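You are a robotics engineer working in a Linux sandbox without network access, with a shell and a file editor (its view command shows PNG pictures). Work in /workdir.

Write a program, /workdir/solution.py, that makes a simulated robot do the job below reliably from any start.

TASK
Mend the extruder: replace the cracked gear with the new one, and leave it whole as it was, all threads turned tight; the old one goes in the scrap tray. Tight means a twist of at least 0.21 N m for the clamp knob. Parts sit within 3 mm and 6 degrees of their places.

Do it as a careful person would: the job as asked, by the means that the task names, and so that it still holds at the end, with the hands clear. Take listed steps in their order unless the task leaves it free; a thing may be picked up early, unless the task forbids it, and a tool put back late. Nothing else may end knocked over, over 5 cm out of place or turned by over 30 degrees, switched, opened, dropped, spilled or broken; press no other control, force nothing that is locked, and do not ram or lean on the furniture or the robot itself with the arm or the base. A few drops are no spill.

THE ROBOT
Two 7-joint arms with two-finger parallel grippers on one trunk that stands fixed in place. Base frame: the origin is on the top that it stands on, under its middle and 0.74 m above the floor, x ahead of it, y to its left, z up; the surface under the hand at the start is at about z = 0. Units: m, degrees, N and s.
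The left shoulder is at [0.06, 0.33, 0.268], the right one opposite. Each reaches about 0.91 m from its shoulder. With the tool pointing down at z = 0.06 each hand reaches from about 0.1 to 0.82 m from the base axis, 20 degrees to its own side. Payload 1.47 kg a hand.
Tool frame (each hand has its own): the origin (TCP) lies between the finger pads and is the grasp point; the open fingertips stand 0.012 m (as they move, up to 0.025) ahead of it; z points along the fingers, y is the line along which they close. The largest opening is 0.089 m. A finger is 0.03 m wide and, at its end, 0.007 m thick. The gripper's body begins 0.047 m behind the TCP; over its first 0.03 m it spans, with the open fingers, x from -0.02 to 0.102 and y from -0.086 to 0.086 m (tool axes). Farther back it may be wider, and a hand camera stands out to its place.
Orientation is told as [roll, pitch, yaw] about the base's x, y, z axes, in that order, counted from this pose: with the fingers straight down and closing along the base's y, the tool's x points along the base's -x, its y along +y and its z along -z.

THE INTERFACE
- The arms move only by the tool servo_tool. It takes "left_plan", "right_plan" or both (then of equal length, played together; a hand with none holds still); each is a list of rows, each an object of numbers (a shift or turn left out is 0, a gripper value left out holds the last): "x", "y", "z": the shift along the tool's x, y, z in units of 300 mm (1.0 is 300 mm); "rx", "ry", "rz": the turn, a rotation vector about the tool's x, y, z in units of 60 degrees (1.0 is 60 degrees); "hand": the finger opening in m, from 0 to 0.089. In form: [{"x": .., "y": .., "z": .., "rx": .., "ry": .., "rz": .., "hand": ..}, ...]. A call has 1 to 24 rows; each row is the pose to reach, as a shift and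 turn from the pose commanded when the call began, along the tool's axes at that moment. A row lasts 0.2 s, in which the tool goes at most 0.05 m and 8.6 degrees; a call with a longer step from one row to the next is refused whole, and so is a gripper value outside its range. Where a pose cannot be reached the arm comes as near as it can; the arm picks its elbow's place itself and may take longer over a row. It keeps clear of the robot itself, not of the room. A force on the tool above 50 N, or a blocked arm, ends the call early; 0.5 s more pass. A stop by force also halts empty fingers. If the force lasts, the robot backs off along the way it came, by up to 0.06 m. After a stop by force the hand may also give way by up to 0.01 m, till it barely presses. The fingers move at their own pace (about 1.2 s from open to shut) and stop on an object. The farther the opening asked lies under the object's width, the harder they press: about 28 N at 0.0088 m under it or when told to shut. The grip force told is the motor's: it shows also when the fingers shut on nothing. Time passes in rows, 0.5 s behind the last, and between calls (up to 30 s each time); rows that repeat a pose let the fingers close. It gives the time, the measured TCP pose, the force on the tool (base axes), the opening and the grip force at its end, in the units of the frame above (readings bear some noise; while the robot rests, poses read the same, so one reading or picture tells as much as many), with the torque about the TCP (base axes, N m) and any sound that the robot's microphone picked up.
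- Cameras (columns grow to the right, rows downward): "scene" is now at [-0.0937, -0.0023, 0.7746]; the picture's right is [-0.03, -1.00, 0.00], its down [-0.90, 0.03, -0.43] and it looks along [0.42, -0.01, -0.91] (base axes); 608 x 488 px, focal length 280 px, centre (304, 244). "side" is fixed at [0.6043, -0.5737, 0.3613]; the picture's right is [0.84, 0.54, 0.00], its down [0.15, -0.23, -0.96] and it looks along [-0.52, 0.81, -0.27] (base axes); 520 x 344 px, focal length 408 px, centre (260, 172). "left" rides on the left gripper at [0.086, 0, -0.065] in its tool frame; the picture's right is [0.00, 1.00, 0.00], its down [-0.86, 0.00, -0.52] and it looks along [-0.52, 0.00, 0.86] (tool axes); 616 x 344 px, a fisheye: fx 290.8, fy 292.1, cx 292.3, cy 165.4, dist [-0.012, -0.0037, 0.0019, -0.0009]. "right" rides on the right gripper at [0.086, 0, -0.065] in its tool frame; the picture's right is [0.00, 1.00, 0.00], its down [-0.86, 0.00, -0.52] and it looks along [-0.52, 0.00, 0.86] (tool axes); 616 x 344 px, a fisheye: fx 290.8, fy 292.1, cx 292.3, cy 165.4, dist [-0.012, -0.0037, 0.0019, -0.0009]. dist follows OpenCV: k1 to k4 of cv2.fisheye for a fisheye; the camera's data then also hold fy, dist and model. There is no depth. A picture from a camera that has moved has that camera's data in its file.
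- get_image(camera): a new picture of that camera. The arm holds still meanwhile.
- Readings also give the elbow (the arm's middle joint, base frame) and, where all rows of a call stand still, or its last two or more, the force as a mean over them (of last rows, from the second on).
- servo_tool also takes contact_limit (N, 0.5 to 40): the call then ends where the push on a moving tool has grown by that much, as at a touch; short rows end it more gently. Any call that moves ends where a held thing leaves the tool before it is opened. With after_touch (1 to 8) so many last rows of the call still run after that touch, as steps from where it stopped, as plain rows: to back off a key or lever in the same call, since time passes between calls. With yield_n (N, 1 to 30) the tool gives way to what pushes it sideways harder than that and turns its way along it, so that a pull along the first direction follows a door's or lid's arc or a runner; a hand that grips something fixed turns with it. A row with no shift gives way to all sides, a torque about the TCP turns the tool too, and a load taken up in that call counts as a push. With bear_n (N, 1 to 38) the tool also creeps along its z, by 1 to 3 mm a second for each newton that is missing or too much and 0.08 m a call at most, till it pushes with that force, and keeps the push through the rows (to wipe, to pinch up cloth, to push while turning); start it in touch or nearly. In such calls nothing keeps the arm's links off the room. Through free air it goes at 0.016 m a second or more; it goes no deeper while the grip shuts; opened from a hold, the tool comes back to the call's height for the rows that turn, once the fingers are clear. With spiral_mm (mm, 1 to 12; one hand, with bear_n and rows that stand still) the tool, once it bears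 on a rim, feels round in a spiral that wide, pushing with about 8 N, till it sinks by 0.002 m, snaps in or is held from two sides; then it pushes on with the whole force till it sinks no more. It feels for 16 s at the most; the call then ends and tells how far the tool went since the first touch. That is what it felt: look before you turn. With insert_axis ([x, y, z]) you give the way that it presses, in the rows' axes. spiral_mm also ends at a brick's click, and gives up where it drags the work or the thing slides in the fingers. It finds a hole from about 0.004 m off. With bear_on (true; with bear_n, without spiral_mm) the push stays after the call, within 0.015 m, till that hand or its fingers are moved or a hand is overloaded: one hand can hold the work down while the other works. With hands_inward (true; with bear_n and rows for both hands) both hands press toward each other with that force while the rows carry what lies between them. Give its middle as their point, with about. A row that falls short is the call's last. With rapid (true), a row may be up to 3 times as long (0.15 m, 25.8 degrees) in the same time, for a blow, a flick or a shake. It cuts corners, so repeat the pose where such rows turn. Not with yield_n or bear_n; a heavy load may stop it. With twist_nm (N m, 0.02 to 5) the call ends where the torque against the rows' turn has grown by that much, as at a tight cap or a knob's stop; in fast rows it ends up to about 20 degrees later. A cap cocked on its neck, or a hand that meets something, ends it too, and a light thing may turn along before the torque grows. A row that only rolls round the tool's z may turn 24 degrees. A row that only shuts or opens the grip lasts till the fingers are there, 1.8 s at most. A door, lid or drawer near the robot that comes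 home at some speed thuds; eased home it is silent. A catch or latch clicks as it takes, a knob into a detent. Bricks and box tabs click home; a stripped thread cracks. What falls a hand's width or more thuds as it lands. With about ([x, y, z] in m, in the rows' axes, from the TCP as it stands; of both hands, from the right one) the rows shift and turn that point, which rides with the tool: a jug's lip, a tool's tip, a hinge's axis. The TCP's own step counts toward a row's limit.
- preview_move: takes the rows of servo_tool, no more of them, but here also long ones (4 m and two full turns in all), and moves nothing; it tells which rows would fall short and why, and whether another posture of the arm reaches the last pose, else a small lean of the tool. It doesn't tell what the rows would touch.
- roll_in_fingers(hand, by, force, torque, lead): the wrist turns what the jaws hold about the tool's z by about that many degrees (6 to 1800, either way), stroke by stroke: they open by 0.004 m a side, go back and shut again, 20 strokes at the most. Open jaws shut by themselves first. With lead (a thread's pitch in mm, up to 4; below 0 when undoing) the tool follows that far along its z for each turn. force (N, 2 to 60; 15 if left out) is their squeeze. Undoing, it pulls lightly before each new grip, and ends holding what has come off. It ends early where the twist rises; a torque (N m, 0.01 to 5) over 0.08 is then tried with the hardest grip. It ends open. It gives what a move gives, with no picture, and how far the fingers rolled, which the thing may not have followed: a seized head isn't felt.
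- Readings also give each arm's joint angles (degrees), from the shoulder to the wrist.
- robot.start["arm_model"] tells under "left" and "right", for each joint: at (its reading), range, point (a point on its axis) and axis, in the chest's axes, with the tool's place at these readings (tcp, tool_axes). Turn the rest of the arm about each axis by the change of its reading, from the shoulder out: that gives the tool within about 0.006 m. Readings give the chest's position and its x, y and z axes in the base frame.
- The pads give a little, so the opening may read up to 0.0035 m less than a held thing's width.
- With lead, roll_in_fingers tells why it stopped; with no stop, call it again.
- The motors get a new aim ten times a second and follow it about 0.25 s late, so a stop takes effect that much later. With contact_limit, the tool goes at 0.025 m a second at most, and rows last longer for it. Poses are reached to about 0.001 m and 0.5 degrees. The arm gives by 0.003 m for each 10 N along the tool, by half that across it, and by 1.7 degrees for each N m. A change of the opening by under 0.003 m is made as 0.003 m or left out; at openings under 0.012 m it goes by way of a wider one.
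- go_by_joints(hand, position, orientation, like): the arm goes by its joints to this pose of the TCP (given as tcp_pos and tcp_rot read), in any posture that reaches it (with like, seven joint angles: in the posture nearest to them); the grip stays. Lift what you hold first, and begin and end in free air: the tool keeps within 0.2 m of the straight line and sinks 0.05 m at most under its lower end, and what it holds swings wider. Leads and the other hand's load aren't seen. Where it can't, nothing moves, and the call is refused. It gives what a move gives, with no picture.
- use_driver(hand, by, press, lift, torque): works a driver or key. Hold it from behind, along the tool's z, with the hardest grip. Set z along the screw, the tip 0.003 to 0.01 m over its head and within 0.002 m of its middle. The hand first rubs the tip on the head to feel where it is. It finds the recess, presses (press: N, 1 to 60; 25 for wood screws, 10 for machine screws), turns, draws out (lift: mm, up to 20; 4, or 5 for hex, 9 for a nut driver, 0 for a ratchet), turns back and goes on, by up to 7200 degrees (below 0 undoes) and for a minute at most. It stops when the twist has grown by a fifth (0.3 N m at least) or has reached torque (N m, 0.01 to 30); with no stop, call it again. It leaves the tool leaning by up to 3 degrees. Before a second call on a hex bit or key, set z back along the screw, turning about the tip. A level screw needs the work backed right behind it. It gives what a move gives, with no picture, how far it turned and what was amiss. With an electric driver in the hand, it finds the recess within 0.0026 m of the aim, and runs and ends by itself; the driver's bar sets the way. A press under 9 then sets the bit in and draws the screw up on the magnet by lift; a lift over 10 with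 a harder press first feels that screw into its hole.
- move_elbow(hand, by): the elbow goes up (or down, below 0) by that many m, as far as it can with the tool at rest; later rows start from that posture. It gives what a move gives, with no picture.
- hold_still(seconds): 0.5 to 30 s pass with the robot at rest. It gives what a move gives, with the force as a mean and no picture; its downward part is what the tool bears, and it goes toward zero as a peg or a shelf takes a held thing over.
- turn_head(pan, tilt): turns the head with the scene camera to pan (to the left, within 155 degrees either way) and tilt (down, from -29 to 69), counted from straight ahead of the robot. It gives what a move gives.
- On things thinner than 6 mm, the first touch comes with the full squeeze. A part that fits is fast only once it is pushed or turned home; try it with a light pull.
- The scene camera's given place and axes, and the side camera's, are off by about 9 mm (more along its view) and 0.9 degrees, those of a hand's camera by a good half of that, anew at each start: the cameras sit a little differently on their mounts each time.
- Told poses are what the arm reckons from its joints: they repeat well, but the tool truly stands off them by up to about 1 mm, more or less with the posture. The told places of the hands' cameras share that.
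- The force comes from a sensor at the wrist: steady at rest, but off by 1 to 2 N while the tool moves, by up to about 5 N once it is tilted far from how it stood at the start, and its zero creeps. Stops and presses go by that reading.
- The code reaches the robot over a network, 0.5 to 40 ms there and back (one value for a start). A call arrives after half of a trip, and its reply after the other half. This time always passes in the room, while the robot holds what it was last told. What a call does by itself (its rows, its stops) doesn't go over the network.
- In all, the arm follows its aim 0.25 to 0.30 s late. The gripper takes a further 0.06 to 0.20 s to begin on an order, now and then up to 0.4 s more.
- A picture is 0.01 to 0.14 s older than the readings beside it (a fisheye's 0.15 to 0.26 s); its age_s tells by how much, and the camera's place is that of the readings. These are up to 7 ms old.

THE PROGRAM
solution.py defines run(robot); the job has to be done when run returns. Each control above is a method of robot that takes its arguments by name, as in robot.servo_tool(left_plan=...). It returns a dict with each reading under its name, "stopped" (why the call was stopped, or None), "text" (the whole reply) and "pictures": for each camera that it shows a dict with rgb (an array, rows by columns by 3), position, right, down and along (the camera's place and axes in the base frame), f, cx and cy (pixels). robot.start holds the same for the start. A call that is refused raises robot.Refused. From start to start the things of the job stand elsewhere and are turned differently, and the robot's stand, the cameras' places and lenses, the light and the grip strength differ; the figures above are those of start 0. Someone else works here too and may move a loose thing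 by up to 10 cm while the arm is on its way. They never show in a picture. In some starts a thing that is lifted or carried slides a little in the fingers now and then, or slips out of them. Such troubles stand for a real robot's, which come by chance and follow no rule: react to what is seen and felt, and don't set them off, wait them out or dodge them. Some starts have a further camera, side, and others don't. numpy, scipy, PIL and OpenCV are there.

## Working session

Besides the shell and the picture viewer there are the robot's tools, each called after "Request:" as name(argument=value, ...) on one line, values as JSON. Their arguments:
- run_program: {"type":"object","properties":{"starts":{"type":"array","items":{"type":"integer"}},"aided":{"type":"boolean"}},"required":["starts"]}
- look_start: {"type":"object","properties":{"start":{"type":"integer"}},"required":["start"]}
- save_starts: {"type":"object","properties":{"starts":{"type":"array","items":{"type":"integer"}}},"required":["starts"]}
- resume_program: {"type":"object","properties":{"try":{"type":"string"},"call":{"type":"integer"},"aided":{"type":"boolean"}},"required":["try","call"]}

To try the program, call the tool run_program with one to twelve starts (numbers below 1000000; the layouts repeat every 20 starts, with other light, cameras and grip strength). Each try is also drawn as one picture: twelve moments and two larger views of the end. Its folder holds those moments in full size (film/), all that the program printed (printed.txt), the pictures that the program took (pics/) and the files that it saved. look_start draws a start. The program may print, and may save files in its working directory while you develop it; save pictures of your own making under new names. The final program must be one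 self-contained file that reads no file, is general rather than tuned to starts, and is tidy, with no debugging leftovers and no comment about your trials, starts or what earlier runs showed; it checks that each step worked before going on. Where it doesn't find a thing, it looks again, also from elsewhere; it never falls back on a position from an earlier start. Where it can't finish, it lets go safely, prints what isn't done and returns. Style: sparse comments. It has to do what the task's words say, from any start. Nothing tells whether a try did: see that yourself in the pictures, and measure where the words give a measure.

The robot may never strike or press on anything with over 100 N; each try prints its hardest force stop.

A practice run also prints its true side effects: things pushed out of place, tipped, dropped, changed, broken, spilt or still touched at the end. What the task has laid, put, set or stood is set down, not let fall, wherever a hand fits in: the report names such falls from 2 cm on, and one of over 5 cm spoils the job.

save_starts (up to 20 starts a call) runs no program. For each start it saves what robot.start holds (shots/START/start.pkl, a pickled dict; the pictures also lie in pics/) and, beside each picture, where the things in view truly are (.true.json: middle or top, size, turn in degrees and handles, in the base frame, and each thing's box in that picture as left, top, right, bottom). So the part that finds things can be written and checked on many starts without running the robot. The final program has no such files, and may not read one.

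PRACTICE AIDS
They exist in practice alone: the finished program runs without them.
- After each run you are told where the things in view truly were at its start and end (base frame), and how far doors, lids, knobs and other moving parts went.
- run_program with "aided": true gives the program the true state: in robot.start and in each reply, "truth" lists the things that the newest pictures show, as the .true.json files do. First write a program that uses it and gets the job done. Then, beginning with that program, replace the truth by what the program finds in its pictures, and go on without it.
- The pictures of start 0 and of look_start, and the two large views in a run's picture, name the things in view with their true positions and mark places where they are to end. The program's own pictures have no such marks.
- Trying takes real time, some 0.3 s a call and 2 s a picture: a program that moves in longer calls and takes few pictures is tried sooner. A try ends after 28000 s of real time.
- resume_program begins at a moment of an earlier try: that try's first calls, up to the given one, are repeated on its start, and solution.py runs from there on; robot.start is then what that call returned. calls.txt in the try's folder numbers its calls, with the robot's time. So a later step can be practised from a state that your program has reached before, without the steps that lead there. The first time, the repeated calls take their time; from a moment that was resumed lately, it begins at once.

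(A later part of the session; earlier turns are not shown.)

View /workdir/v/a.png

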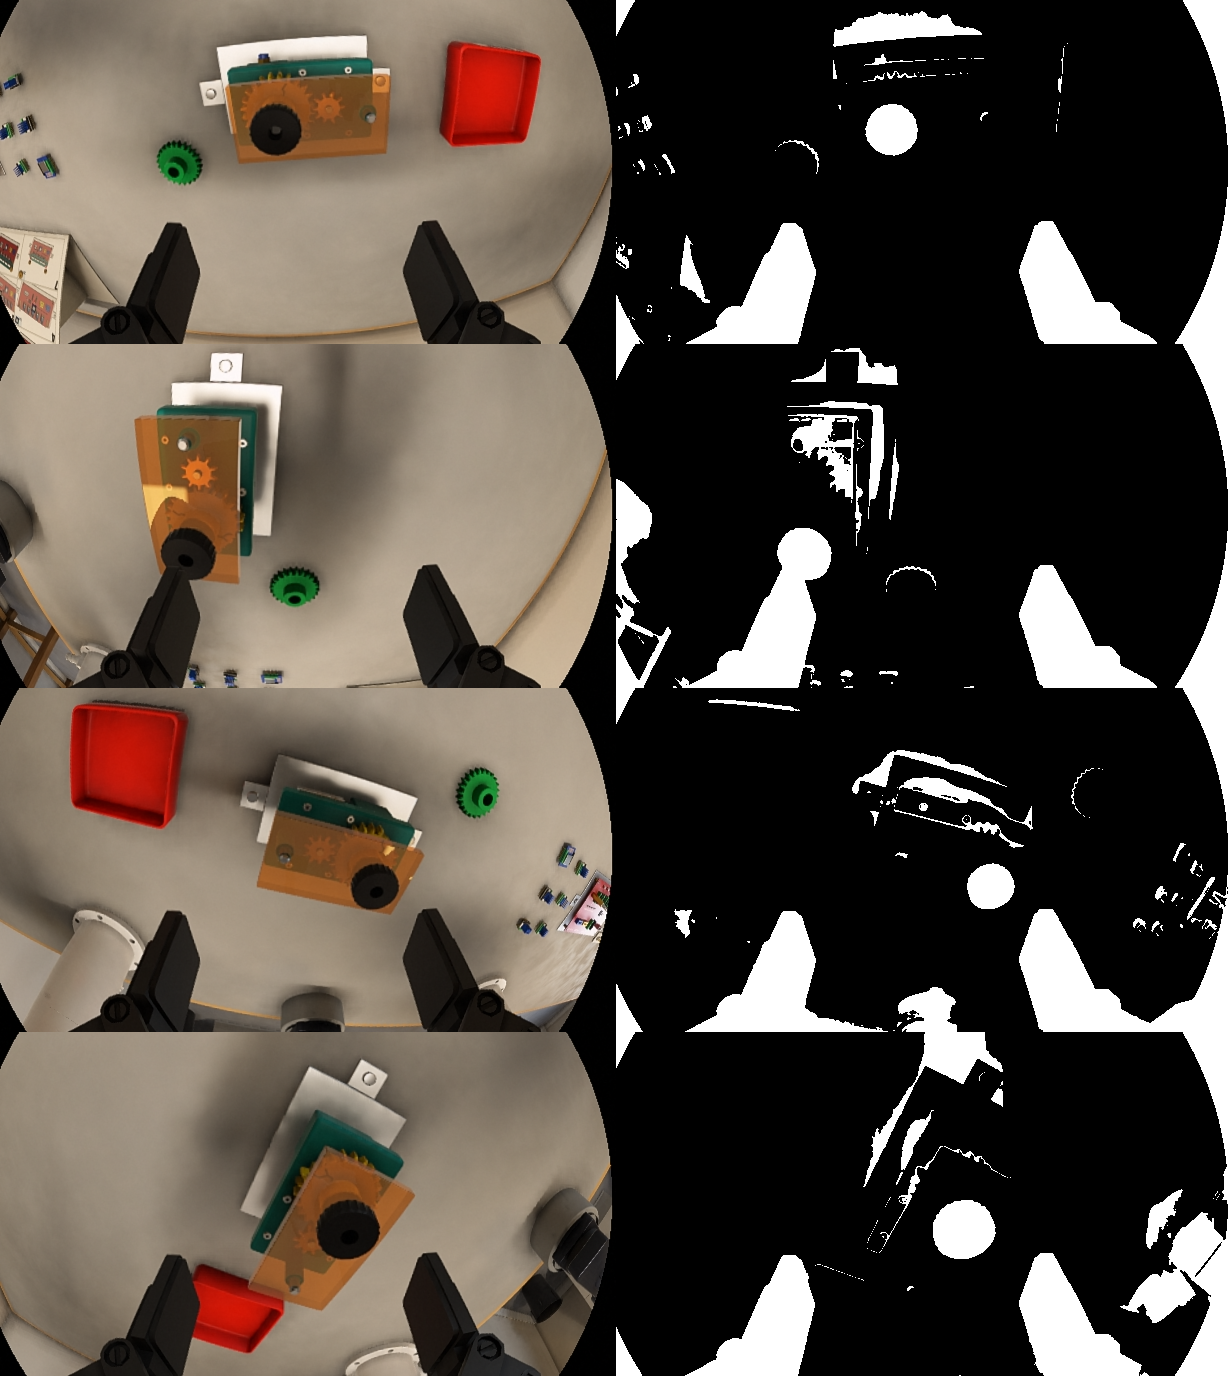

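```bash
cd /workdir; wc p1.py p2.py dbg.py; cat p1.py
```

```text
  407  2354 18571 p1.py
  675  3436 31244 p2.py
   58   513  3988 dbg.py
 1140  6303 53803 total
"""Replaces the extruder's cracked gear.

Knob, guard and old gear come off; the new gear, the guard and the knob go back on.
Parts are found by colour and measured by fitting their outlines to the hand camera's pictures.
Lengths are in metres and angles in degrees.
"""
from collections import namedtuple
from itertools import product

import cv2
import numpy as np
from scipy.optimize import least_squares
from scipy.spatial.transform import Rotation

MM = 0.001
UP = np.array([0.0, 0.0, 1.0])

DECK, STUD_TOP = 0.060, 0.100
GUARD_SEAT, KNOB_SEAT, KNOB_LOOSE = 0.084, 0.092, 0.099
GUARD_OFFSET = 0.021  # from the stud's hole to the guard's middle
TRAY_FLOOR, TRAY_RIM = 0.004, 0.028
PITCH = 0.00125
TOOTH = 15.0
TORQUE = 0.35

CARRY = 0.118  # height of a carried part's underside
HOVER, TRAVEL = 0.16, 0.19
WIDE_OPEN = 0.089
WRIST_SWING = 130.0
EASY_REACH = (0.30, 0.68)  # from the shoulder; any nearer, the elbow swings out behind it
STRAINED = -0.08
TRIES = 8


class Hitch(Exception):
    """Something went wrong that another attempt may get past."""


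class GiveUp(Exception):
    """The job can't be finished."""


# ---------------------------------------------------------------- geometry

def wrap(angle, period=360.0):
    return (angle + period / 2) % period - period / 2


def apart(a, b):
    return float(np.linalg.norm(a[:2] - b[:2]))


def level(point, z):
    return np.array([point[0], point[1], z])


def bearing(vector):
    return float(np.degrees(np.arctan2(vector[1], vector[0])))


def turned(yaw, pitch=0.0, roll=0.0):
    return Rotation.from_euler("xyz", [roll, pitch, yaw], degrees=True).as_matrix()


def tool_axes(yaw, pitch=0.0, roll=0.0):
    return turned(yaw, pitch, roll) @ np.diag([-1.0, 1.0, -1.0])


class Pose(namedtuple("Pose", "at axes")):
    """The middle of a part's underside, and its axes."""

    @property
    def yaw(self):
        return bearing(self.axes[:, 0])

    @property
    def lean(self):
        return float(np.degrees(np.arccos(np.clip(self.axes[2, 2], -1, 1))))

    def point(self, local):
        return self.at + np.asarray(local) @ self.axes.T

    def moved(self, step):
        turn = Rotation.from_rotvec(step[3:], degrees=True).as_matrix()
        return Pose(self.point(step[:3]), self.axes @ turn)

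    def carrying(self, other):
        return Pose(self.point(other.at), self.axes @ other.axes)

    def inverse(self):
        return Pose(-self.at @ self.axes, self.axes.T)


def spread(x=0.0, y=0.0, z=0.0, roll=0.0, pitch=0.0, yaw=0.0):
    """How far a pose may be off, given in mm and degrees."""
    return np.array([x * MM, y * MM, z * MM, roll, pitch, yaw])


def block(x, y, z):
    """Points that fill the box with these ranges."""
    lines = [np.linspace(a, b, 2 + int((b - a) / 0.012)) for a, b in (x, y, z)]
    return np.stack(np.meshgrid(*lines), -1).reshape(-1, 3)


# ---------------------------------------------------------------- parts

def disc(radius):
    return lambda q: np.hypot(q[..., 0], q[..., 1]) - radius


def rectangle(a, b):
    return lambda q: np.maximum(abs(q[..., 0]) - a, abs(q[..., 1]) - b)


def toothed(q, tip=0.0262, root=0.0221):
    r = np.hypot(q[..., 0], q[..., 1])
    across = r * abs(wrap(np.arctan2(q[..., 1], q[..., 0]), np.radians(TOOTH)))
    flank = 0.92 * (across - 0.0002 - 0.42 * (tip - r))
    return np.minimum(r - root, np.maximum(r - tip, flank))


class Part:
    """solids: (bottom, top, signed distance to the section); shade: RGB weights that set its edges off,
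    or None to go by its colour; width, grip: where the fingers hold it."""

    def __init__(self, name, colour, shade, solids, half, area, middle, width=0.0, grip=0.0):
        self.name, self.colour, self.shade, self.solids = name, colour, shade, solids
        self.half, self.area, self.middle, self.width, self.grip = half, area, middle, width, grip
        self.height = solids[-1][1]
        self.round = half[0] == half[1]
        self.radius = half[0] if self.round else float(np.hypot(*half))
        self.girth = 3.5 * np.sqrt(area)
        points = block((-half[0], half[0]), (-half[1], half[1]), (0, self.height))
        self.points = points[np.hypot(points[:, 0], points[:, 1]) < 1.1 * self.radius]


GEAR_SOLIDS = [(0.0, 0.009, toothed), (0.009, 0.0228, disc(0.0113))]
KNOB = Part("knob", "black", (-0.5, -0.5, 0), [(0.0, 0.006, disc(0.008)), (0.0058, 0.014, disc(0.0147))],
            (0.015, 0.015), 6.8e-4, 0.010, width=0.030, grip=0.0272)
GUARD = Part("guard", "amber", (1, 0, -1), [(0.0, 0.008, rectangle(0.049, 0.026))],
             (0.049, 0.026), 4.6e-3, 0.004, width=0.052, grip=0.0238)
OLD_GEAR = Part("cracked gear", "yellow", None, GEAR_SOLIDS, (0.026, 0.026), 1.9e-3, 0.005, width=0.0227, grip=0.0362)
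NEW_GEAR = Part("new gear", "green", None, GEAR_SOLIDS, (0.026, 0.026), 1.9e-3, 0.005, width=0.0227, grip=0.0362)
TRAY = Part("scrap tray", "red", None, [(0.0, TRAY_RIM, rectangle(0.055, 0.050))], (0.055, 0.050), 1.1e-2, 0.014)

# The bare extruder, from the stud's foot towards the guard's pin.
EXTRUDER = np.vstack([block((-0.053, 0.078), (-0.042, 0.042), (0.0, 0.009)),
                      block((-0.075, 0.100), (-0.012, 0.012), (0.0, 0.009)),
                      block((-0.033, 0.067), (-0.028, 0.028), (0.012, DECK)),
                      block((-0.004, 0.004), (-0.004, 0.004), (DECK, STUD_TOP)),
                      block((0.055, 0.065), (-0.005, 0.005), (DECK, STUD_TOP))])

# The head's mast and the arms' columns: x, y and radius.
POSTS = [(0.025, 0.0, 0.03), (0.06, 0.33, 0.068), (0.06, -0.33, 0.068)]
ROBOT = np.vstack([block((0.0, 0.095), (-0.03, 0.03), (0.0, 0.03))] +
                  [[x, y, z] + r * turned(angle)[:, 0]
                   for (x, y, r), z, angle in product(POSTS, np.arange(0, 0.33, 0.03), range(0, 360, 12))])


def clear_of_robot(point):
    """The point, moved ahead till the hand has room to turn there."""
    ahead = [x + np.sqrt((r + 0.13) ** 2 - (point[1] - y) ** 2) for x, y, r in POSTS if abs(point[1] - y) < r + 0.13]
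    return np.array([max([point[0], *ahead]), point[1], point[2]])


# ---------------------------------------------------------------- vision

Blob = namedtuple("Blob", "ray size fill outline")


class View:
    """A white-balanced picture and its camera, corrected for the way it sits on its mount."""

    def __init__(self, picture, mount=np.zeros(6), bias=np.zeros(3)):
        rgb = cv2.GaussianBlur(np.float32(picture["rgb"]), (0, 0), 0.6)
        lit = rgb[rgb.min(2) >= np.median(rgb.min(2))] + 1
        self.rgb = rgb / np.median(lit / lit[:, 1:2], 0)
        self.told = Pose(bias + picture["position"],
                         np.column_stack([picture[key] for key in ("right", "down", "along")]))
        self.eye = self.told.moved(mount)
        self.focal = np.array([picture["f"], picture.get("fy", picture["f"])])
        self.centre = np.array([picture["cx"], picture["cy"]])
        self.fisheye = picture["dist"] if picture.get("model") == "fisheye" else None
        self.found = {}

    def bend(self, angle):
        return 1 + sum(k * angle ** (2 * i + 2) for i, k in enumerate(self.fisheye))

    def project(self, points):
        q = self.eye.inverse().point(points)
        r = np.linalg.norm(q[..., :2], axis=-1, keepdims=True) + 1e-12
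        angle = np.arctan2(r, q[..., 2:])
        out = np.tan(np.minimum(angle, 1.5)) if self.fisheye is None else angle * self.bend(angle)
        return self.centre + self.focal * q[..., :2] * out / r

    def rays(self, pixels):
        m = (pixels - self.centre) / self.focal
        r = np.linalg.norm(m, axis=-1, keepdims=True) + 1e-12
        angle = np.arctan(r) if self.fisheye is None else r / self.bend(r / self.bend(r))
        return np.concatenate([m / r * np.sin(angle), np.cos(angle)], -1) @ self.eye.axes.T

    def hit(self, rays, z):
        return self.eye.at + rays * (z - self.eye.at[2]) / np.minimum(rays[..., 2:], -0.05)

    def sample(self, points):
        """The logarithm of the colours seen at a grid of points."""
        return cv2.remap(np.log(self.rgb + 4), np.float32(self.project(points)), None, cv2.INTER_LINEAR)

    def tint(self, colour):
        """Above zero where the picture has this colour."""
        r, g, b = np.moveaxis(np.log(self.rgb + 4), -1, 0)
        if colour == "black":
            top = np.max([r, g, b], 0)
            window = np.ones((25, 25) if self.fisheye is None else (101, 101), np.uint8)
            around = cv2.morphologyEx(top, cv2.MORPH_CLOSE, window)
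            return np.min([around - top - 0.75, 0.35 - (g - r), 0.8 - (r - g)], 0)
        return np.min({
            "green": [g - r - 0.42, g - b - 0.35],
            "red": [r - g - 0.85],
            "yellow": [g - b - 0.8, 0.5 - (r - g), r - g + 0.2],
            "amber": [r - g - 0.11, 0.7 - (r - g), g - b - 0.16, r - b - 0.38, 0.95 - (g - b)],
        }[colour], 0)

    def blobs(self, colour):
        mask = np.uint8(self.tint(colour) > 0)
        size = 3 if self.fisheye is None else 9
        solid = cv2.morphologyEx(mask, cv2.MORPH_OPEN, cv2.getStructuringElement(cv2.MORPH_ELLIPSE, (size, size)))
        blobs = []
        for contour in cv2.findContours(solid, cv2.RETR_EXTERNAL, cv2.CHAIN_APPROX_NONE)[0]:
            hull = cv2.convexHull(contour)
            moments = cv2.moments(hull)
            if moments["m00"] < 30:
                continue
            inside = cv2.fillConvexPoly(np.zeros_like(mask), hull, 1) > 0
            outline = self.rays(np.float64(hull[:, 0]))
            ray = self.rays(np.array([moments["m10"], moments["m01"]]) / moments["m00"])
            solid_angle = np.linalg.norm(np.cross(outline, np.roll(outline, 1, 0)).sum(0)) / 2
            blobs.append(Blob(ray, solid_angle, mask[inside].mean(), outline))
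        return blobs

    def misfit(self, blob, part, place):
        """How unlike the part a blob is if it lies at this place; good under about 0.6."""
        area = blob.size * np.sum((place - self.eye.at) ** 2)
        return abs(np.log(area / part.area)) + 2 * max(0.0, 0.85 - blob.fill)

    def sightings(self, part, z):
        """Places at height z where something looks like the part, the likeliest first."""
        seen = [(self.hit(blob.ray, z + part.middle), blob) for blob in self.blobs(part.colour)]
        seen = [(self.misfit(blob, part, place), place, blob) for place, blob in seen
                if place[0] > 0.04 and np.hypot(*place[:2]) < 0.75]
        return [(level(place, z), blob) for misfit, place, blob in sorted(seen, key=lambda s: s[0]) if misfit < 0.8]

    def long_way(self, blob, z):
        """The yaw of a blob's longer side."""
        _, (a, b), angle = cv2.minAreaRect(np.float32(self.hit(blob.outline, z)[:, :2] / MM))
        return angle if a > b else angle + 90

    def edges(self, part):
        """Edge points to a fraction of a pixel, with normals that point into the part."""
        if part not in self.found:
            if part.shade is None:
                image = 200 * np.clip(self.tint(part.colour), -0.25, 0.25)
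            else:
                image = self.rgb @ part.shade
            image = cv2.GaussianBlur(np.float32(image), (0, 0), 0.7)
            gx, gy = cv2.Sobel(image, cv2.CV_32F, 1, 0), cv2.Sobel(image, cv2.CV_32F, 0, 1)
            rows, columns = np.nonzero(cv2.Canny(np.int16(gx), np.int16(gy), 20, 36, L2gradient=True))
            steep = np.hypot(gx, gy)
            pixels = np.float32(np.column_stack([columns, rows]))
            normals = np.column_stack([gx[rows, columns], gy[rows, columns]]) / steep[rows, columns, None]
            if len(pixels):
                a, b, c = (cv2.remap(steep, (pixels + k * normals)[None, :32000], None, cv2.INTER_CUBIC)[0]
                           for k in (-1, 0, 1))
                shift = np.clip(0.5 * (a - c) / np.minimum(a - 2 * b + c, -1e-3), -0.7, 0.7)
                pixels, normals = pixels[:32000] + normals[:32000] * shift[:, None], normals[:32000]
            self.found[part] = pixels, normals
        return self.found[part]

    def scale(self, pose):
        return self.focal[0] / np.linalg.norm(pose.at - self.eye.at)

    def outside(self, part, pose, pixels):
        """About how many pixels each point lies outside the part's outline."""
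        eye, rays = pose.inverse().point(self.eye.at), self.rays(pixels) @ pose.axes
        gap = np.inf
        for bottom, top, section in part.solids:
            z = np.linspace(bottom, top, 12)[:, None, None]
            gap = np.minimum(gap, section(eye[:2] + rays[:, :2] * (z - eye[2]) / rays[:, 2:]).min(0))
        return gap * self.scale(pose)

    def match(self, part, pose, gate):
        """The edge points within so many pixels of the part's outline that run along it."""
        pixels, normals = self.edges(part)
        limit = 1.4 * (part.radius + part.height / 2) * self.scale(pose) + gate
        near = np.linalg.norm(pixels - self.project(pose.point(UP * part.height / 2)), axis=1) < limit
        pixels, normals = pixels[near], normals[near]
        outer, inner = (self.outside(part, pose, pixels + k * normals) for k in (-1, 1))
        slope = (outer - inner) / 2
        good = (slope > 0.5) & (abs(outer + inner) / 2 < gate * slope)
        return pixels[good], slope[good]


MOUNT_SPREAD = spread(5, 5, 8, 0.5, 0.5, 0.5)


def fit(views, things, mount=None, gates=(6, 5, 4, 3, 2, 2, 1.5, 1.5)):
    """Moves things, each (part, pose, spread), till their outlines lie on the edges in the views.

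    With a mount given, the camera's mount is fitted along with them.
    Returns the poses, the share of each outline that was found, and the mount.
    """
    spreads = np.concatenate([s for _, _, s in things] + [MOUNT_SPREAD * (mount is not None)])
    free = np.eye(len(spreads))[spreads > 0] * spreads
    x = np.zeros(len(free))

    def arrange(x):
        steps = (x @ free).reshape(-1, 6)
        if mount is not None:
            for view in views:
                view.eye = view.told.moved(mount + steps[-1])
        return [(part, pose.moved(step)) for (part, pose, _), step in zip(things, steps)]

    def residuals(x, matches):
        pairs = product(arrange(x), views)
        return np.concatenate([view.outside(*thing, pixels) / slope
                               for (thing, view), (pixels, slope) in zip(pairs, matches)])

    for gate in gates:
        matches = [view.match(*thing, gate) for thing, view in product(arrange(x), views)]
        r = residuals(x, matches)
        jacobian = np.column_stack([(residuals(x + 0.02 * e, matches) - r) / 0.02 for e in np.eye(len(x))])
        weighted = jacobian.T * 0.15 / (1 + (2 * r / gate) ** 2)
        x = x - np.linalg.solve(weighted @ jacobian + np.eye(len(x)), weighted @ r + x)

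    placed = arrange(x)
    shares = [np.mean([len(view.match(part, pose, 1.2)[0]) / (part.girth * view.scale(pose)) for view in views])
              for part, pose in placed]
    return [pose for _, pose in placed], shares, None if mount is None else mount + (x @ free)[-6:]


def best_fit(views, part, starts, leeway):
    """The best fit of one part, and the share of its outline found; the first of the starts is the likeliest."""
    if part.solids is GEAR_SOLIDS:
        starts = [pose.moved(spread(yaw=k * TOOTH / 3)) for pose in starts for k in (0, 1, -1)]
    elif part is GUARD:
        starts = [pose.moved(spread(x=k * 4)) for pose in starts for k in (0, 1, -1)]
    fits = [fit(views, [(part, pose, leeway)]) for pose in starts]
    poses, shares, _ = max(fits, key=lambda result: result[1][0] * (1.1 if result is fits[0] else 1))
    return poses[0], shares[0]


def crossing(views, rays):
    """The point nearest to a ray from each view, and how far they miss it."""
    across = [np.eye(3) - np.outer(ray, ray) for ray in rays]
    point = np.linalg.solve(sum(across) + 1e-9 * np.eye(3), sum(a @ v.eye.at for a, v in zip(across, views)))
    return point, max(np.linalg.norm(a @ (point - v.eye.at)) for a, v in zip(across, views))


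def triangulate(views, part, miss_allowed=0.008):
    """Rough poses of whatever looks like the part in all the views, the likeliest first."""
    found = []
    for blobs in product(*(view.blobs(part.colour) for view in views)):
        point, miss = crossing(views, [blob.ray for blob in blobs])
        misfit = np.mean([view.misfit(blob, part, point) for view, blob in zip(views, blobs)])
        if miss < miss_allowed and misfit < 0.7 and -0.02 < point[2] < 0.14:
            yaw = 0.0 if part.round else views[0].long_way(blobs[0], point[2])
            found.append((misfit + 0.5 * miss / miss_allowed, Pose(point - UP * part.middle, turned(yaw))))
    return [pose for _, pose in sorted(found, key=lambda f: f[0])]


def rough_mount(views, part, place):
    """The camera's mount and the part's place, from the middles of its blobs; its height is known."""
    rays = []
    for view in views:
        seen = [(apart(at, place), blob) for at, blob in view.sightings(part, place[2]) if apart(at, place) < 0.05]
        if not seen:
            raise Hitch(f"the {part.name} is not in every picture")
        rays.append(min(seen, key=lambda s: s[0])[1].ray @ view.eye.axes)

    def residuals(x):
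        for view in views:
            view.eye = view.told.moved(x[2:] * MOUNT_SPREAD)
        hits = [view.hit(view.eye.axes @ ray, place[2] + part.middle) for view, ray in zip(views, rays)]
        return np.concatenate([*((hit - place)[:2] / MM - x[:2] for hit in hits), x[2:]])

    x = least_squares(residuals, np.zeros(8)).x
    return x[2:] * MOUNT_SPREAD, place + level(x * MM, 0)


def stud_hole_first(views, pose):
    """Turns the guard's pose so that its x runs from the stud's hole towards the pin's."""
    grid = np.stack(np.meshgrid(*[np.linspace(-0.003, 0.003, 7)] * 2, [0.007]), -1)[:, :, 0]

    def greyness(end):
        colours = np.mean([view.sample(pose.point(grid + [end * GUARD_OFFSET, 0, 0])) for view in views], (0, 1, 2))
        return colours[2] - colours[0]

    return pose if greyness(-1) > greyness(1) else pose.moved(spread(yaw=180))


def clutter(view):
    """Points on the table where the head camera sees anything but bare top."""
    x, y = np.meshgrid(np.arange(0.05, 0.7, 0.003), np.arange(-0.6, 0.6, 0.003))
    grid = np.dstack([x, y, np.full_like(x, 0.01)])
    plan = cv2.GaussianBlur(view.sample(grid), (0, 0), 1.0)
    steep = cv2.morphologyEx(plan, cv2.MORPH_GRADIENT, np.ones((3, 3), np.uint8)).max(2) > 0.2
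    return (grid + 0.015 * UP)[::4, ::4][cv2.dilate(np.uint8(steep), np.ones((3, 3), np.uint8))[::4, ::4] > 0]
```

```bash
cd /workdir; sed -n 1,420p p2.py
```

```text
# ---------------------------------------------------------------- arms

class Link:
    """Calls the robot and keeps its latest readings."""

    def __init__(self, robot):
        self.robot, self.readings = robot, dict(robot.start)

    def __call__(self, control, **arguments):
        try:
            reply = getattr(self.robot, control)(**arguments)
        except self.robot.Refused as refusal:
            raise Hitch(f"{control} was refused: {refusal}")
        self.readings.update(reply)
        return reply


class Arm:
    """Moves one hand in the base frame. Its yaw is unwrapped, so that it follows the wrist's last joint."""

    def __init__(self, link, side):
        self.link, self.side = link, side
        self.sign = 1 if side == "left" else -1
        self.shoulder = np.array([0.06, 0.33 * self.sign, 0.268])
        self.mount, self.bias = np.zeros(6), np.zeros(3)
        self.parked = False
        self.part = self.held = None
        self.adopt_readings()

    def read(self, name):
        return self.link.readings[f"{self.side}_{name}"]

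    @property
    def tool(self):
        roll, pitch, yaw = self.read("tcp_rot")
        return Pose(self.bias + self.read("tcp_pos"), tool_axes(yaw, pitch, roll))

    @property
    def at(self):
        return self.aim.at

    def adopt_readings(self):
        self.aim = self.tool
        _, self.pitch, yaw = self.read("tcp_rot")
        wound = self.mid_yaw(self.at) + self.sign * self.read("joint angles")[6]
        self.yaw = wound + wrap(yaw - wound)

    def mid_yaw(self, point):
        return bearing(point - self.shoulder) + 180 * self.sign

    def unwrapped(self, yaw, point):
        return self.mid_yaw(point) + wrap(yaw - self.mid_yaw(point))

    def yaws(self, point, step=10):
        return self.mid_yaw(point) + np.arange(-WRIST_SWING, WRIST_SWING + 1, step)

    def ease(self, *points):
        """Above zero if all the points are within easy reach; under STRAINED if one is out of reach."""
        return min(min(r - EASY_REACH[0], 4 * (EASY_REACH[1] - r)) for r in (apart(p, self.shoulder) for p in points))

    def play(self, poses, yaw, pitch, **guards):
        """Runs through the poses; False if a guard ended the move early."""
        for first in range(0, len(poses), 24):
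            rows = []
            for pose in poses[first:first + 24]:
                step = self.aim.inverse().carrying(pose)
                values = [*step.at / 0.3, *Rotation.from_matrix(step.axes).as_rotvec(degrees=True) / 60]
                rows.append(dict(zip(("x", "y", "z", "rx", "ry", "rz"), map(float, values))))
            reply = self.link("servo_tool", **{f"{self.side}_plan": rows}, **guards)
            self.aim, self.yaw, self.pitch = pose, yaw, pitch
            short = any("out of reach" in key for key in reply)
            if reply["stopped"] or short or "bear_n" in guards:
                self.adopt_readings()
            elif np.linalg.norm(self.read("force")) < 2.5:
                # Rows count from the commanded pose, which isn't told; this keeps the reckoning from drifting.
                lag = self.aim.inverse().carrying(self.tool)
                self.aim = self.aim.moved(0.3 * np.r_[lag.at, Rotation.from_matrix(lag.axes).as_rotvec(degrees=True)])
            self.check_hold()
            if short or reply["stopped"] and not guards:
                raise Hitch(reply["stopped"] or "a pose was out of reach")
            if reply["stopped"]:
                return False
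        return True

    def move(self, to=None, yaw=None, pitch=0.0, step=0.045, **guards):
        to = self.at if to is None else to
        yaw = self.yaw if yaw is None else yaw
        count = 1 + int(max(np.linalg.norm(to - self.at) / step, np.hypot(yaw - self.yaw, pitch - self.pitch) / 7.5))
        start, goal = np.r_[self.at, self.yaw, self.pitch], np.r_[to, yaw, pitch]
        poses = [Pose(s[:3], tool_axes(*s[3:])) for s in np.linspace(start, goal, count + 1)[1:]]
        return self.play(poses, yaw, pitch, **guards)

    def feel(self, to, force=3.0, step=0.002):
        """Goes slowly and stops at a touch; True if there was none."""
        return self.move(to, pitch=self.pitch, step=step, contact_limit=force)

    def roll(self, by, rise=0.0, pace=22.0, **guards):
        """Turns the hand about its own axis, anticlockwise as seen from above."""
        shares = np.linspace(0, 1, 2 + int(abs(by) / pace))[1:]
        poses = [self.aim.moved(np.array([0, 0, -rise, 0, 0, -by]) * share) for share in shares]
        return self.play(poses, self.yaw + by, self.pitch, **guards)

    def posture(self, point, yaw):
        """Joint angles that keep the arm in one upright plane."""
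        upper, fore = 0.2977, 0.3512
        out, height = apart(point, self.shoulder) - 0.076, point[2] - 0.021
        span = np.hypot(out, height)
        at_shoulder, at_elbow = np.degrees(np.arccos(np.clip(
            [(upper ** 2 + span ** 2 - fore ** 2) / (2 * upper * span),
             (upper ** 2 + fore ** 2 - span ** 2) / (2 * upper * fore)], -1, 1)))
        shoulder, elbow = np.degrees(np.arctan2(out, height)) - at_shoulder - 10.2, 202.9 - at_elbow
        return [-self.sign * bearing(point - self.shoulder), shoulder, 0, elbow, 0, 180 - elbow - shoulder,
                self.sign * (yaw - self.mid_yaw(point))]

    def rise(self, z=TRAVEL):
        if self.at[2] < z - 0.005:
            heights = np.linspace(self.at[2], z, 2 + int((z - self.at[2]) / 0.045))[1:]
            self.play([Pose(level(self.at, height), self.aim.axes) for height in heights], self.yaw, self.pitch)

    def swing(self, to, yaw, joints):
        reply = self.link("go_by_joints", hand=self.side, position=(to - self.bias).tolist(),
                          orientation=[0.0, 0.0, float(wrap(yaw))], like=list(map(float, joints)))
        self.parked = False
        self.adopt_readings()
        if reply["stopped"]:
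            raise Hitch(reply["stopped"])
        self.aim, self.yaw, self.pitch = Pose(to, tool_axes(yaw)), yaw, 0.0

    def travel(self, to, yaw):
        """Goes up, across by the joints, and down to the pose."""
        self.rise()
        above, yaw = level(to, max(to[2], TRAVEL)), self.unwrapped(yaw, to)
        self.swing(above, yaw, self.posture(above, yaw))
        if to[2] < TRAVEL:
            self.move(to)

    def park(self):
        """Raises the arm out of the way, with the bulge of its shoulder turned back."""
        if not self.parked:
            self.rise()
            self.swing(np.array([0.44, 0.33 * self.sign, 0.56]), 90 * self.sign, [110, 0, -110, 58, 0, 122, -90])
            self.parked = True

    def fingers(self, opening):
        self.part = self.held = None
        if abs(opening - self.read("opening")) > 0.002:
            self.link("servo_tool", **{f"{self.side}_plan": [{"hand": float(opening)}]})

    def grip(self, part, pose):
        self.fingers(0.0)
        if abs(self.read("opening") - part.width) > 0.0025:
            raise Hitch(f"the fingers did not close on the {part.name}")
        self.part, self.held = part, self.tool.inverse().carrying(pose)

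    def check_hold(self):
        if self.part and self.read("opening") < self.part.width - 0.004:
            name, self.part = self.part.name, None
            raise Hitch(f"the {name} left the fingers")

    def look(self):
        self.link("hold_still", seconds=0.5)
        self.check_hold()
        picture = self.link("get_image", camera=self.side)["pictures"][self.side]
        return View(picture, self.mount, self.bias)


def hand_clearance(points, at, axes, opening):
    """The distance of the points from the hand and from the way it comes along its axis."""
    x, y, z = ((points - at) @ axes).T
    boxes = [(-0.015, 0.015, opening / 2 + 0.012, 0.025), (-0.02, 0.02, opening / 2 + 0.042, -0.005),
             (-0.025, 0.025, 0.098, -0.047), (0.0, 0.112, 0.035, -0.047), (-0.055, 0.055, 0.055, -0.077)]
    return min(np.max([back - x, x - front, abs(y) - side, z - tip], 0).min() for back, front, side, tip in boxes)


# ---------------------------------------------------------------- the job

class Job:
    def __init__(self, robot):
        self.link = Link(robot)
        self.arms = [Arm(self.link, side) for side in ("left", "right")]
        self.where, self.seat = {}, {}
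        self.stud = None
        self.fixed = ROBOT

    # ------------------------------------------------------------ room

    def obstacles(self, but=None):
        loose = [pose.point(part.points) for part, pose in self.where.items() if part is not but and part is not TRAY]
        if TRAY in self.where:
            walls = (abs(TRAY.points[:, :2]) > np.array(TRAY.half) - MM).any(1)
            loose.append(self.where[TRAY].point(TRAY.points[walls]))
        return np.vstack([self.fixed, *loose])

    def nearby(self, at, but):
        points = self.obstacles(but)
        return np.vstack([points[np.linalg.norm(points[:, :2] - at[:2], axis=1) < 0.2], -UP])

    def roomiest(self, part, at, yaws, wish):
        """Of these yaws the one that leaves the hand most room, and that room."""
        points = self.nearby(at, part)
        rooms = [min(hand_clearance(points, at, tool_axes(yaw), part.width + 0.02), 0.03) for yaw in yaws]
        return max(zip(yaws, rooms), key=lambda choice: choice[1] - 3e-5 * abs(choice[0] - wish))

    def use_arm_for(self, *points):
        """Changes to the other arm if these points are awkward for the present one."""
        arm = max(self.arms, key=lambda a: a.ease(*points) + (a is self.arm and a.ease(*points) > 0))
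        if arm.ease(*points) < STRAINED:
            arm = max(self.arms, key=lambda a: a.ease(points[0]))
        if arm is not self.arm:
            self.arm.park()
        self.arm = arm
        return arm

    def on_stud(self, part, pose):
        hole = pose.point([-GUARD_OFFSET if part is GUARD else 0, 0, 0])
        return apart(hole, self.stud.at) < 0.004 and pose.at[2] > DECK - 0.004 and pose.lean < 15

    def seated(self, part, pose):
        return np.linalg.norm(pose.at - self.seat[part].at) < 0.0025 and pose.lean < 5

    # ------------------------------------------------------------ looking

    def overview(self, pan=0.0):
        for arm in self.arms:
            arm.park()
        self.link("turn_head", pan=pan, tilt=69.0)
        self.link("hold_still", seconds=0.5)
        return View(self.link("get_image", camera="scene")["pictures"]["scene"])

    def survey(self):
        """Finds the extruder, the tray and the new gear with the head camera."""
        for pan in (0.0, 35.0, -35.0):
            view = self.overview(pan)
            knobs, trays = view.sightings(KNOB, KNOB_SEAT), view.sightings(TRAY, 0.0)
            found = [knob for guard, _ in view.sightings(GUARD, GUARD_SEAT) for knob, _ in knobs
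                     if apart(knob, guard) < 0.04]
            if found and trays:
                break
        else:
            raise Hitch("the extruder and the tray were not both found")
        self.where = {KNOB: Pose(found[0], np.eye(3)),
                      TRAY: Pose(trays[0][0], turned(view.long_way(trays[0][1], TRAY_RIM)))}
        for at, _ in view.sightings(NEW_GEAR, 0.0)[:1]:
            self.where[NEW_GEAR] = Pose(at, np.eye(3))
        others = clutter(view)
        for part, pose in self.where.items():
            others = others[np.linalg.norm(others[:, :2] - pose.at[:2], axis=1) > (0.14 if part is KNOB else
                                                                                   part.radius + 0.03)]
        self.fixed = np.vstack([ROBOT, others])

    def calibrate(self, arm):
        """Views the knob and the guard from four sides; that gives the camera's mount and their poses."""
        self.arm.park()
        self.arm, arm.mount, arm.bias = arm, np.zeros(6), np.zeros(3)
        at, views = self.where[KNOB].at, []
        for turn, aside, z in ((120, 0.0, 0.19), (40, 0.04, 0.15), (-40, -0.04, 0.175), (-120, 0.0, 0.145)):
            yaw = arm.mid_yaw(at) + turn
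            (arm.move if views else arm.travel)(clear_of_robot(level(at + tool_axes(yaw)[:, 1] * aside, z)), yaw)
            views.append(arm.look())
        mount, knob = rough_mount(views, KNOB, at)
        guards = [(at, blob) for at, blob in views[0].sightings(GUARD, GUARD_SEAT) if apart(at, knob) < 0.04]
        if not guards:
            raise Hitch("there is no guard under the knob")
        towards_pin = bearing(guards[0][0] - knob)
        axes = turned(towards_pin + wrap(views[0].long_way(guards[0][1], GUARD_SEAT) - towards_pin, 180))
        things = [(KNOB, Pose(knob, axes), spread(2, 2)),
                  (GUARD, Pose(level(knob + axes[:, 0] * GUARD_OFFSET, GUARD_SEAT), axes), spread(2, 2, yaw=3))]
        poses, shares, arm.mount = fit(views, things, mount)
        if min(shares) < 0.4:
            raise Hitch("the extruder's outline did not fit")
        return poses

    def measure_extruder(self):
        """Places the stud, and brings both arms to agree on it."""
        places = [pose.at for pose in self.where.values()]
        second, first = sorted(self.arms, key=lambda arm: arm.ease(*places))
        other_knob = self.calibrate(second)[0] if second.ease(self.where[KNOB].at) > STRAINED else None
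        knob, guard = self.calibrate(first)
        if other_knob:
            second.bias = knob.at - other_knob.at
        self.stud = Pose(level(knob.at, 0.0), guard.axes)
        gear = Pose(level(knob.at, DECK), guard.axes)
        self.seat = {KNOB: knob, GUARD: guard, OLD_GEAR: gear, NEW_GEAR: gear}
        self.where.update({KNOB: knob, GUARD: guard, OLD_GEAR: gear})
        self.fixed = np.vstack([self.fixed, self.stud.point(EXTRUDER)])

    def places_to_look(self, part):
        if part in self.where:
            yield self.where[part].at
        for pan in (0.0, 30.0, -30.0):
            for at, _ in self.overview(pan).sightings(part, 0.0)[:2]:
                yield at
        for angle in range(0, 360, 60):
            yield self.stud.at + turned(angle)[:, 0] * 0.13

    def locate(self, part, *then):
        """Measures a part's pose from two sides; the arm is chosen to reach the further places too."""
        for place in self.places_to_look(part):
            for _ in range(3):
                if max(arm.ease(clear_of_robot(place)) for arm in self.arms) < STRAINED:
                    break
                pose, place = self.inspect(part, place, then)
                if pose:
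                    self.where[part] = pose
                    return pose
                if place is None:
                    break
        raise GiveUp(f"the {part.name} was not found")

    def inspect(self, part, place, then):
        """The part's pose if it lies about here, else a better place to look at, if there is one."""
        arm = self.use_arm_for(place, *then)
        arm.rise()
        arm.fingers(WIDE_OPEN)
        above = clear_of_robot(level(place, max(HOVER, place[2] + 0.075)))
        yaws = arm.yaws(above)[4:-4]
        if apart(above, place) > 0.02:
            facing = min(yaws, key=lambda yaw: abs(wrap(yaw - 180)))
        else:
            facing, _ = self.roomiest(part, place + UP * part.grip, yaws, arm.yaw)
        views = []
        for yaw in sorted((facing - 45, facing + 45), key=lambda y: abs(y - arm.yaw)):
            if views:
                arm.roll(yaw - arm.yaw)
            else:
                arm.travel(above, yaw)
            views.append(arm.look())
        roughs = triangulate(views, part)[:3]
        known = [pose for pose in (self.seat.get(part), self.where.get(part)) if pose and apart(pose.at, place) < 0.04]
        starts = known + [pose for pose in roughs if apart(pose.at, place) < 0.05]
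        if starts:
            pose, share = best_fit(views, part, starts, spread(3, 3, 3, 10, 10, 0 if part is KNOB else 5))
            if share > 0.4:
                return self.interpret(views, part, pose, share, known), None
        if roughs and apart(roughs[0].at, place) > 0.02:
            return None, roughs[0].at
        seen = [at for view in views for at, _ in view.sightings(part, 0.0) if apart(at, place) > 0.02]
        return None, seen[0] if seen else None

    def interpret(self, views, part, pose, share, known):
        """Prefers a level pose where it fits as well, and tells the guard's ends apart."""
        if pose.lean < 15:
            flat = Pose(pose.at, turned(pose.yaw))
            flat, flat_share = best_fit(views, part, [flat], spread(3, 3, 3, yaw=0 if part is KNOB else 5))
            pose = flat if flat_share > 0.85 * share else pose
        if part is not GUARD:
            return pose
        for other in known:
            if np.linalg.norm(other.at - pose.at) < 0.015 and abs(wrap(other.yaw - pose.yaw, 180)) < 15:
                return pose if abs(wrap(other.yaw - pose.yaw)) < 90 else pose.moved(spread(yaw=180))
        return stud_hole_first(views, pose)

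    def knob_height(self, expected):
        starts = [Pose(level(self.stud.at, expected + dz), np.eye(3)) for dz in (0, -0.003, 0.003)]
        pose, share = best_fit([self.arm.look()], KNOB, starts, spread(0.2, 0.2, 3))
        if share < 0.4:
            raise Hitch("the knob is not on the stud")
        self.where[KNOB] = pose
        return pose.at[2]

    def measure_hold(self):
        """Finds where the part now sits in the fingers; if it slides, then mostly along them."""
        arm, part = self.arm, self.arm.part
        view = arm.look()
        expected = arm.tool.carrying(arm.held)
        starts = [expected.moved(spread(z=-slide)) for slide in (0, 3, 6, 9)]
        leeway = spread(0.5, 0.5, 3, 1, 1, 5 * (part is not KNOB)) if part.round else spread(2, 0.5, 3, 0.5, 5, 0.5)
        pose, share = best_fit([view], part, starts, leeway)
        if share < 0.15:
            raise Hitch(f"the {part.name} sits badly in the fingers")
        arm.held = arm.tool.inverse().carrying(pose)

    # ------------------------------------------------------------ handling

    def pick(self, part, pose):
        arm = self.arm
        at = pose.at + UP * part.grip
        yaws = arm.yaws(at) if part.round else [arm.unwrapped(pose.yaw + turn, at) for turn in (0, 180)]
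        yaw, room = self.roomiest(part, at, yaws, arm.mid_yaw(self.stud.at))
        arm.travel(level(at, HOVER), yaw)
        arm.fingers(part.width + 0.018)
        if room > 0.008:
            arm.move(at + UP * 0.035)
        elif not arm.feel(at + UP * 0.035):
            raise Hitch(f"something is in the way to the {part.name}")
        pose, share = best_fit([arm.look()], part, [pose], spread(2, 2, 0.3, yaw=0 if part is KNOB else 2))
        if share < 0.35:
            raise Hitch(f"the {part.name} is no longer where it was")
        self.where[part] = pose
        at = pose.at + UP * part.grip
        arm.move(at + UP * 0.03, yaw if part.round else yaw + wrap(pose.yaw - yaw, 180))
        if not arm.feel(at, force=5) and arm.at[2] > at[2] + 0.003:
            raise Hitch(f"the fingers met something over the {part.name}")
        arm.grip(part, pose)
        if self.on_stud(part, pose) and not arm.feel(level(at, STUD_TOP + part.grip + 0.002), force=30):
            raise Hitch(f"the {part.name} did not come off")

    def hand_for(self, place, yaw):
        """Where the hand has to be, at this yaw, for the held part to be at the place."""
        return place - tool_axes(yaw) @ self.arm.held.at

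    def carry(self, place, yaw):
        """Carries the held part over the place; the hand turns only where it is clear of the robot."""
        arm = self.arm
        arm.rise(CARRY + arm.part.grip)
        goal = self.hand_for(level(place, CARRY), yaw)
        for to, turn in ((clear_of_robot(arm.at), arm.yaw), (clear_of_robot(goal), yaw), (goal, yaw)):
            if apart(to, arm.at) > 0 or turn != arm.yaw:
                arm.move(to, turn)

    def easy_yaw(self, place):
        """The hand's yaw, turned only as far as the wrist needs at this place."""
        mid = self.arm.mid_yaw(place)
        return float(np.clip(self.arm.yaw, mid - WRIST_SWING + TOOTH, mid + WRIST_SWING - TOOTH))

    def let_go(self):
        self.where[self.arm.part] = self.arm.tool.carrying(self.arm.held)
```

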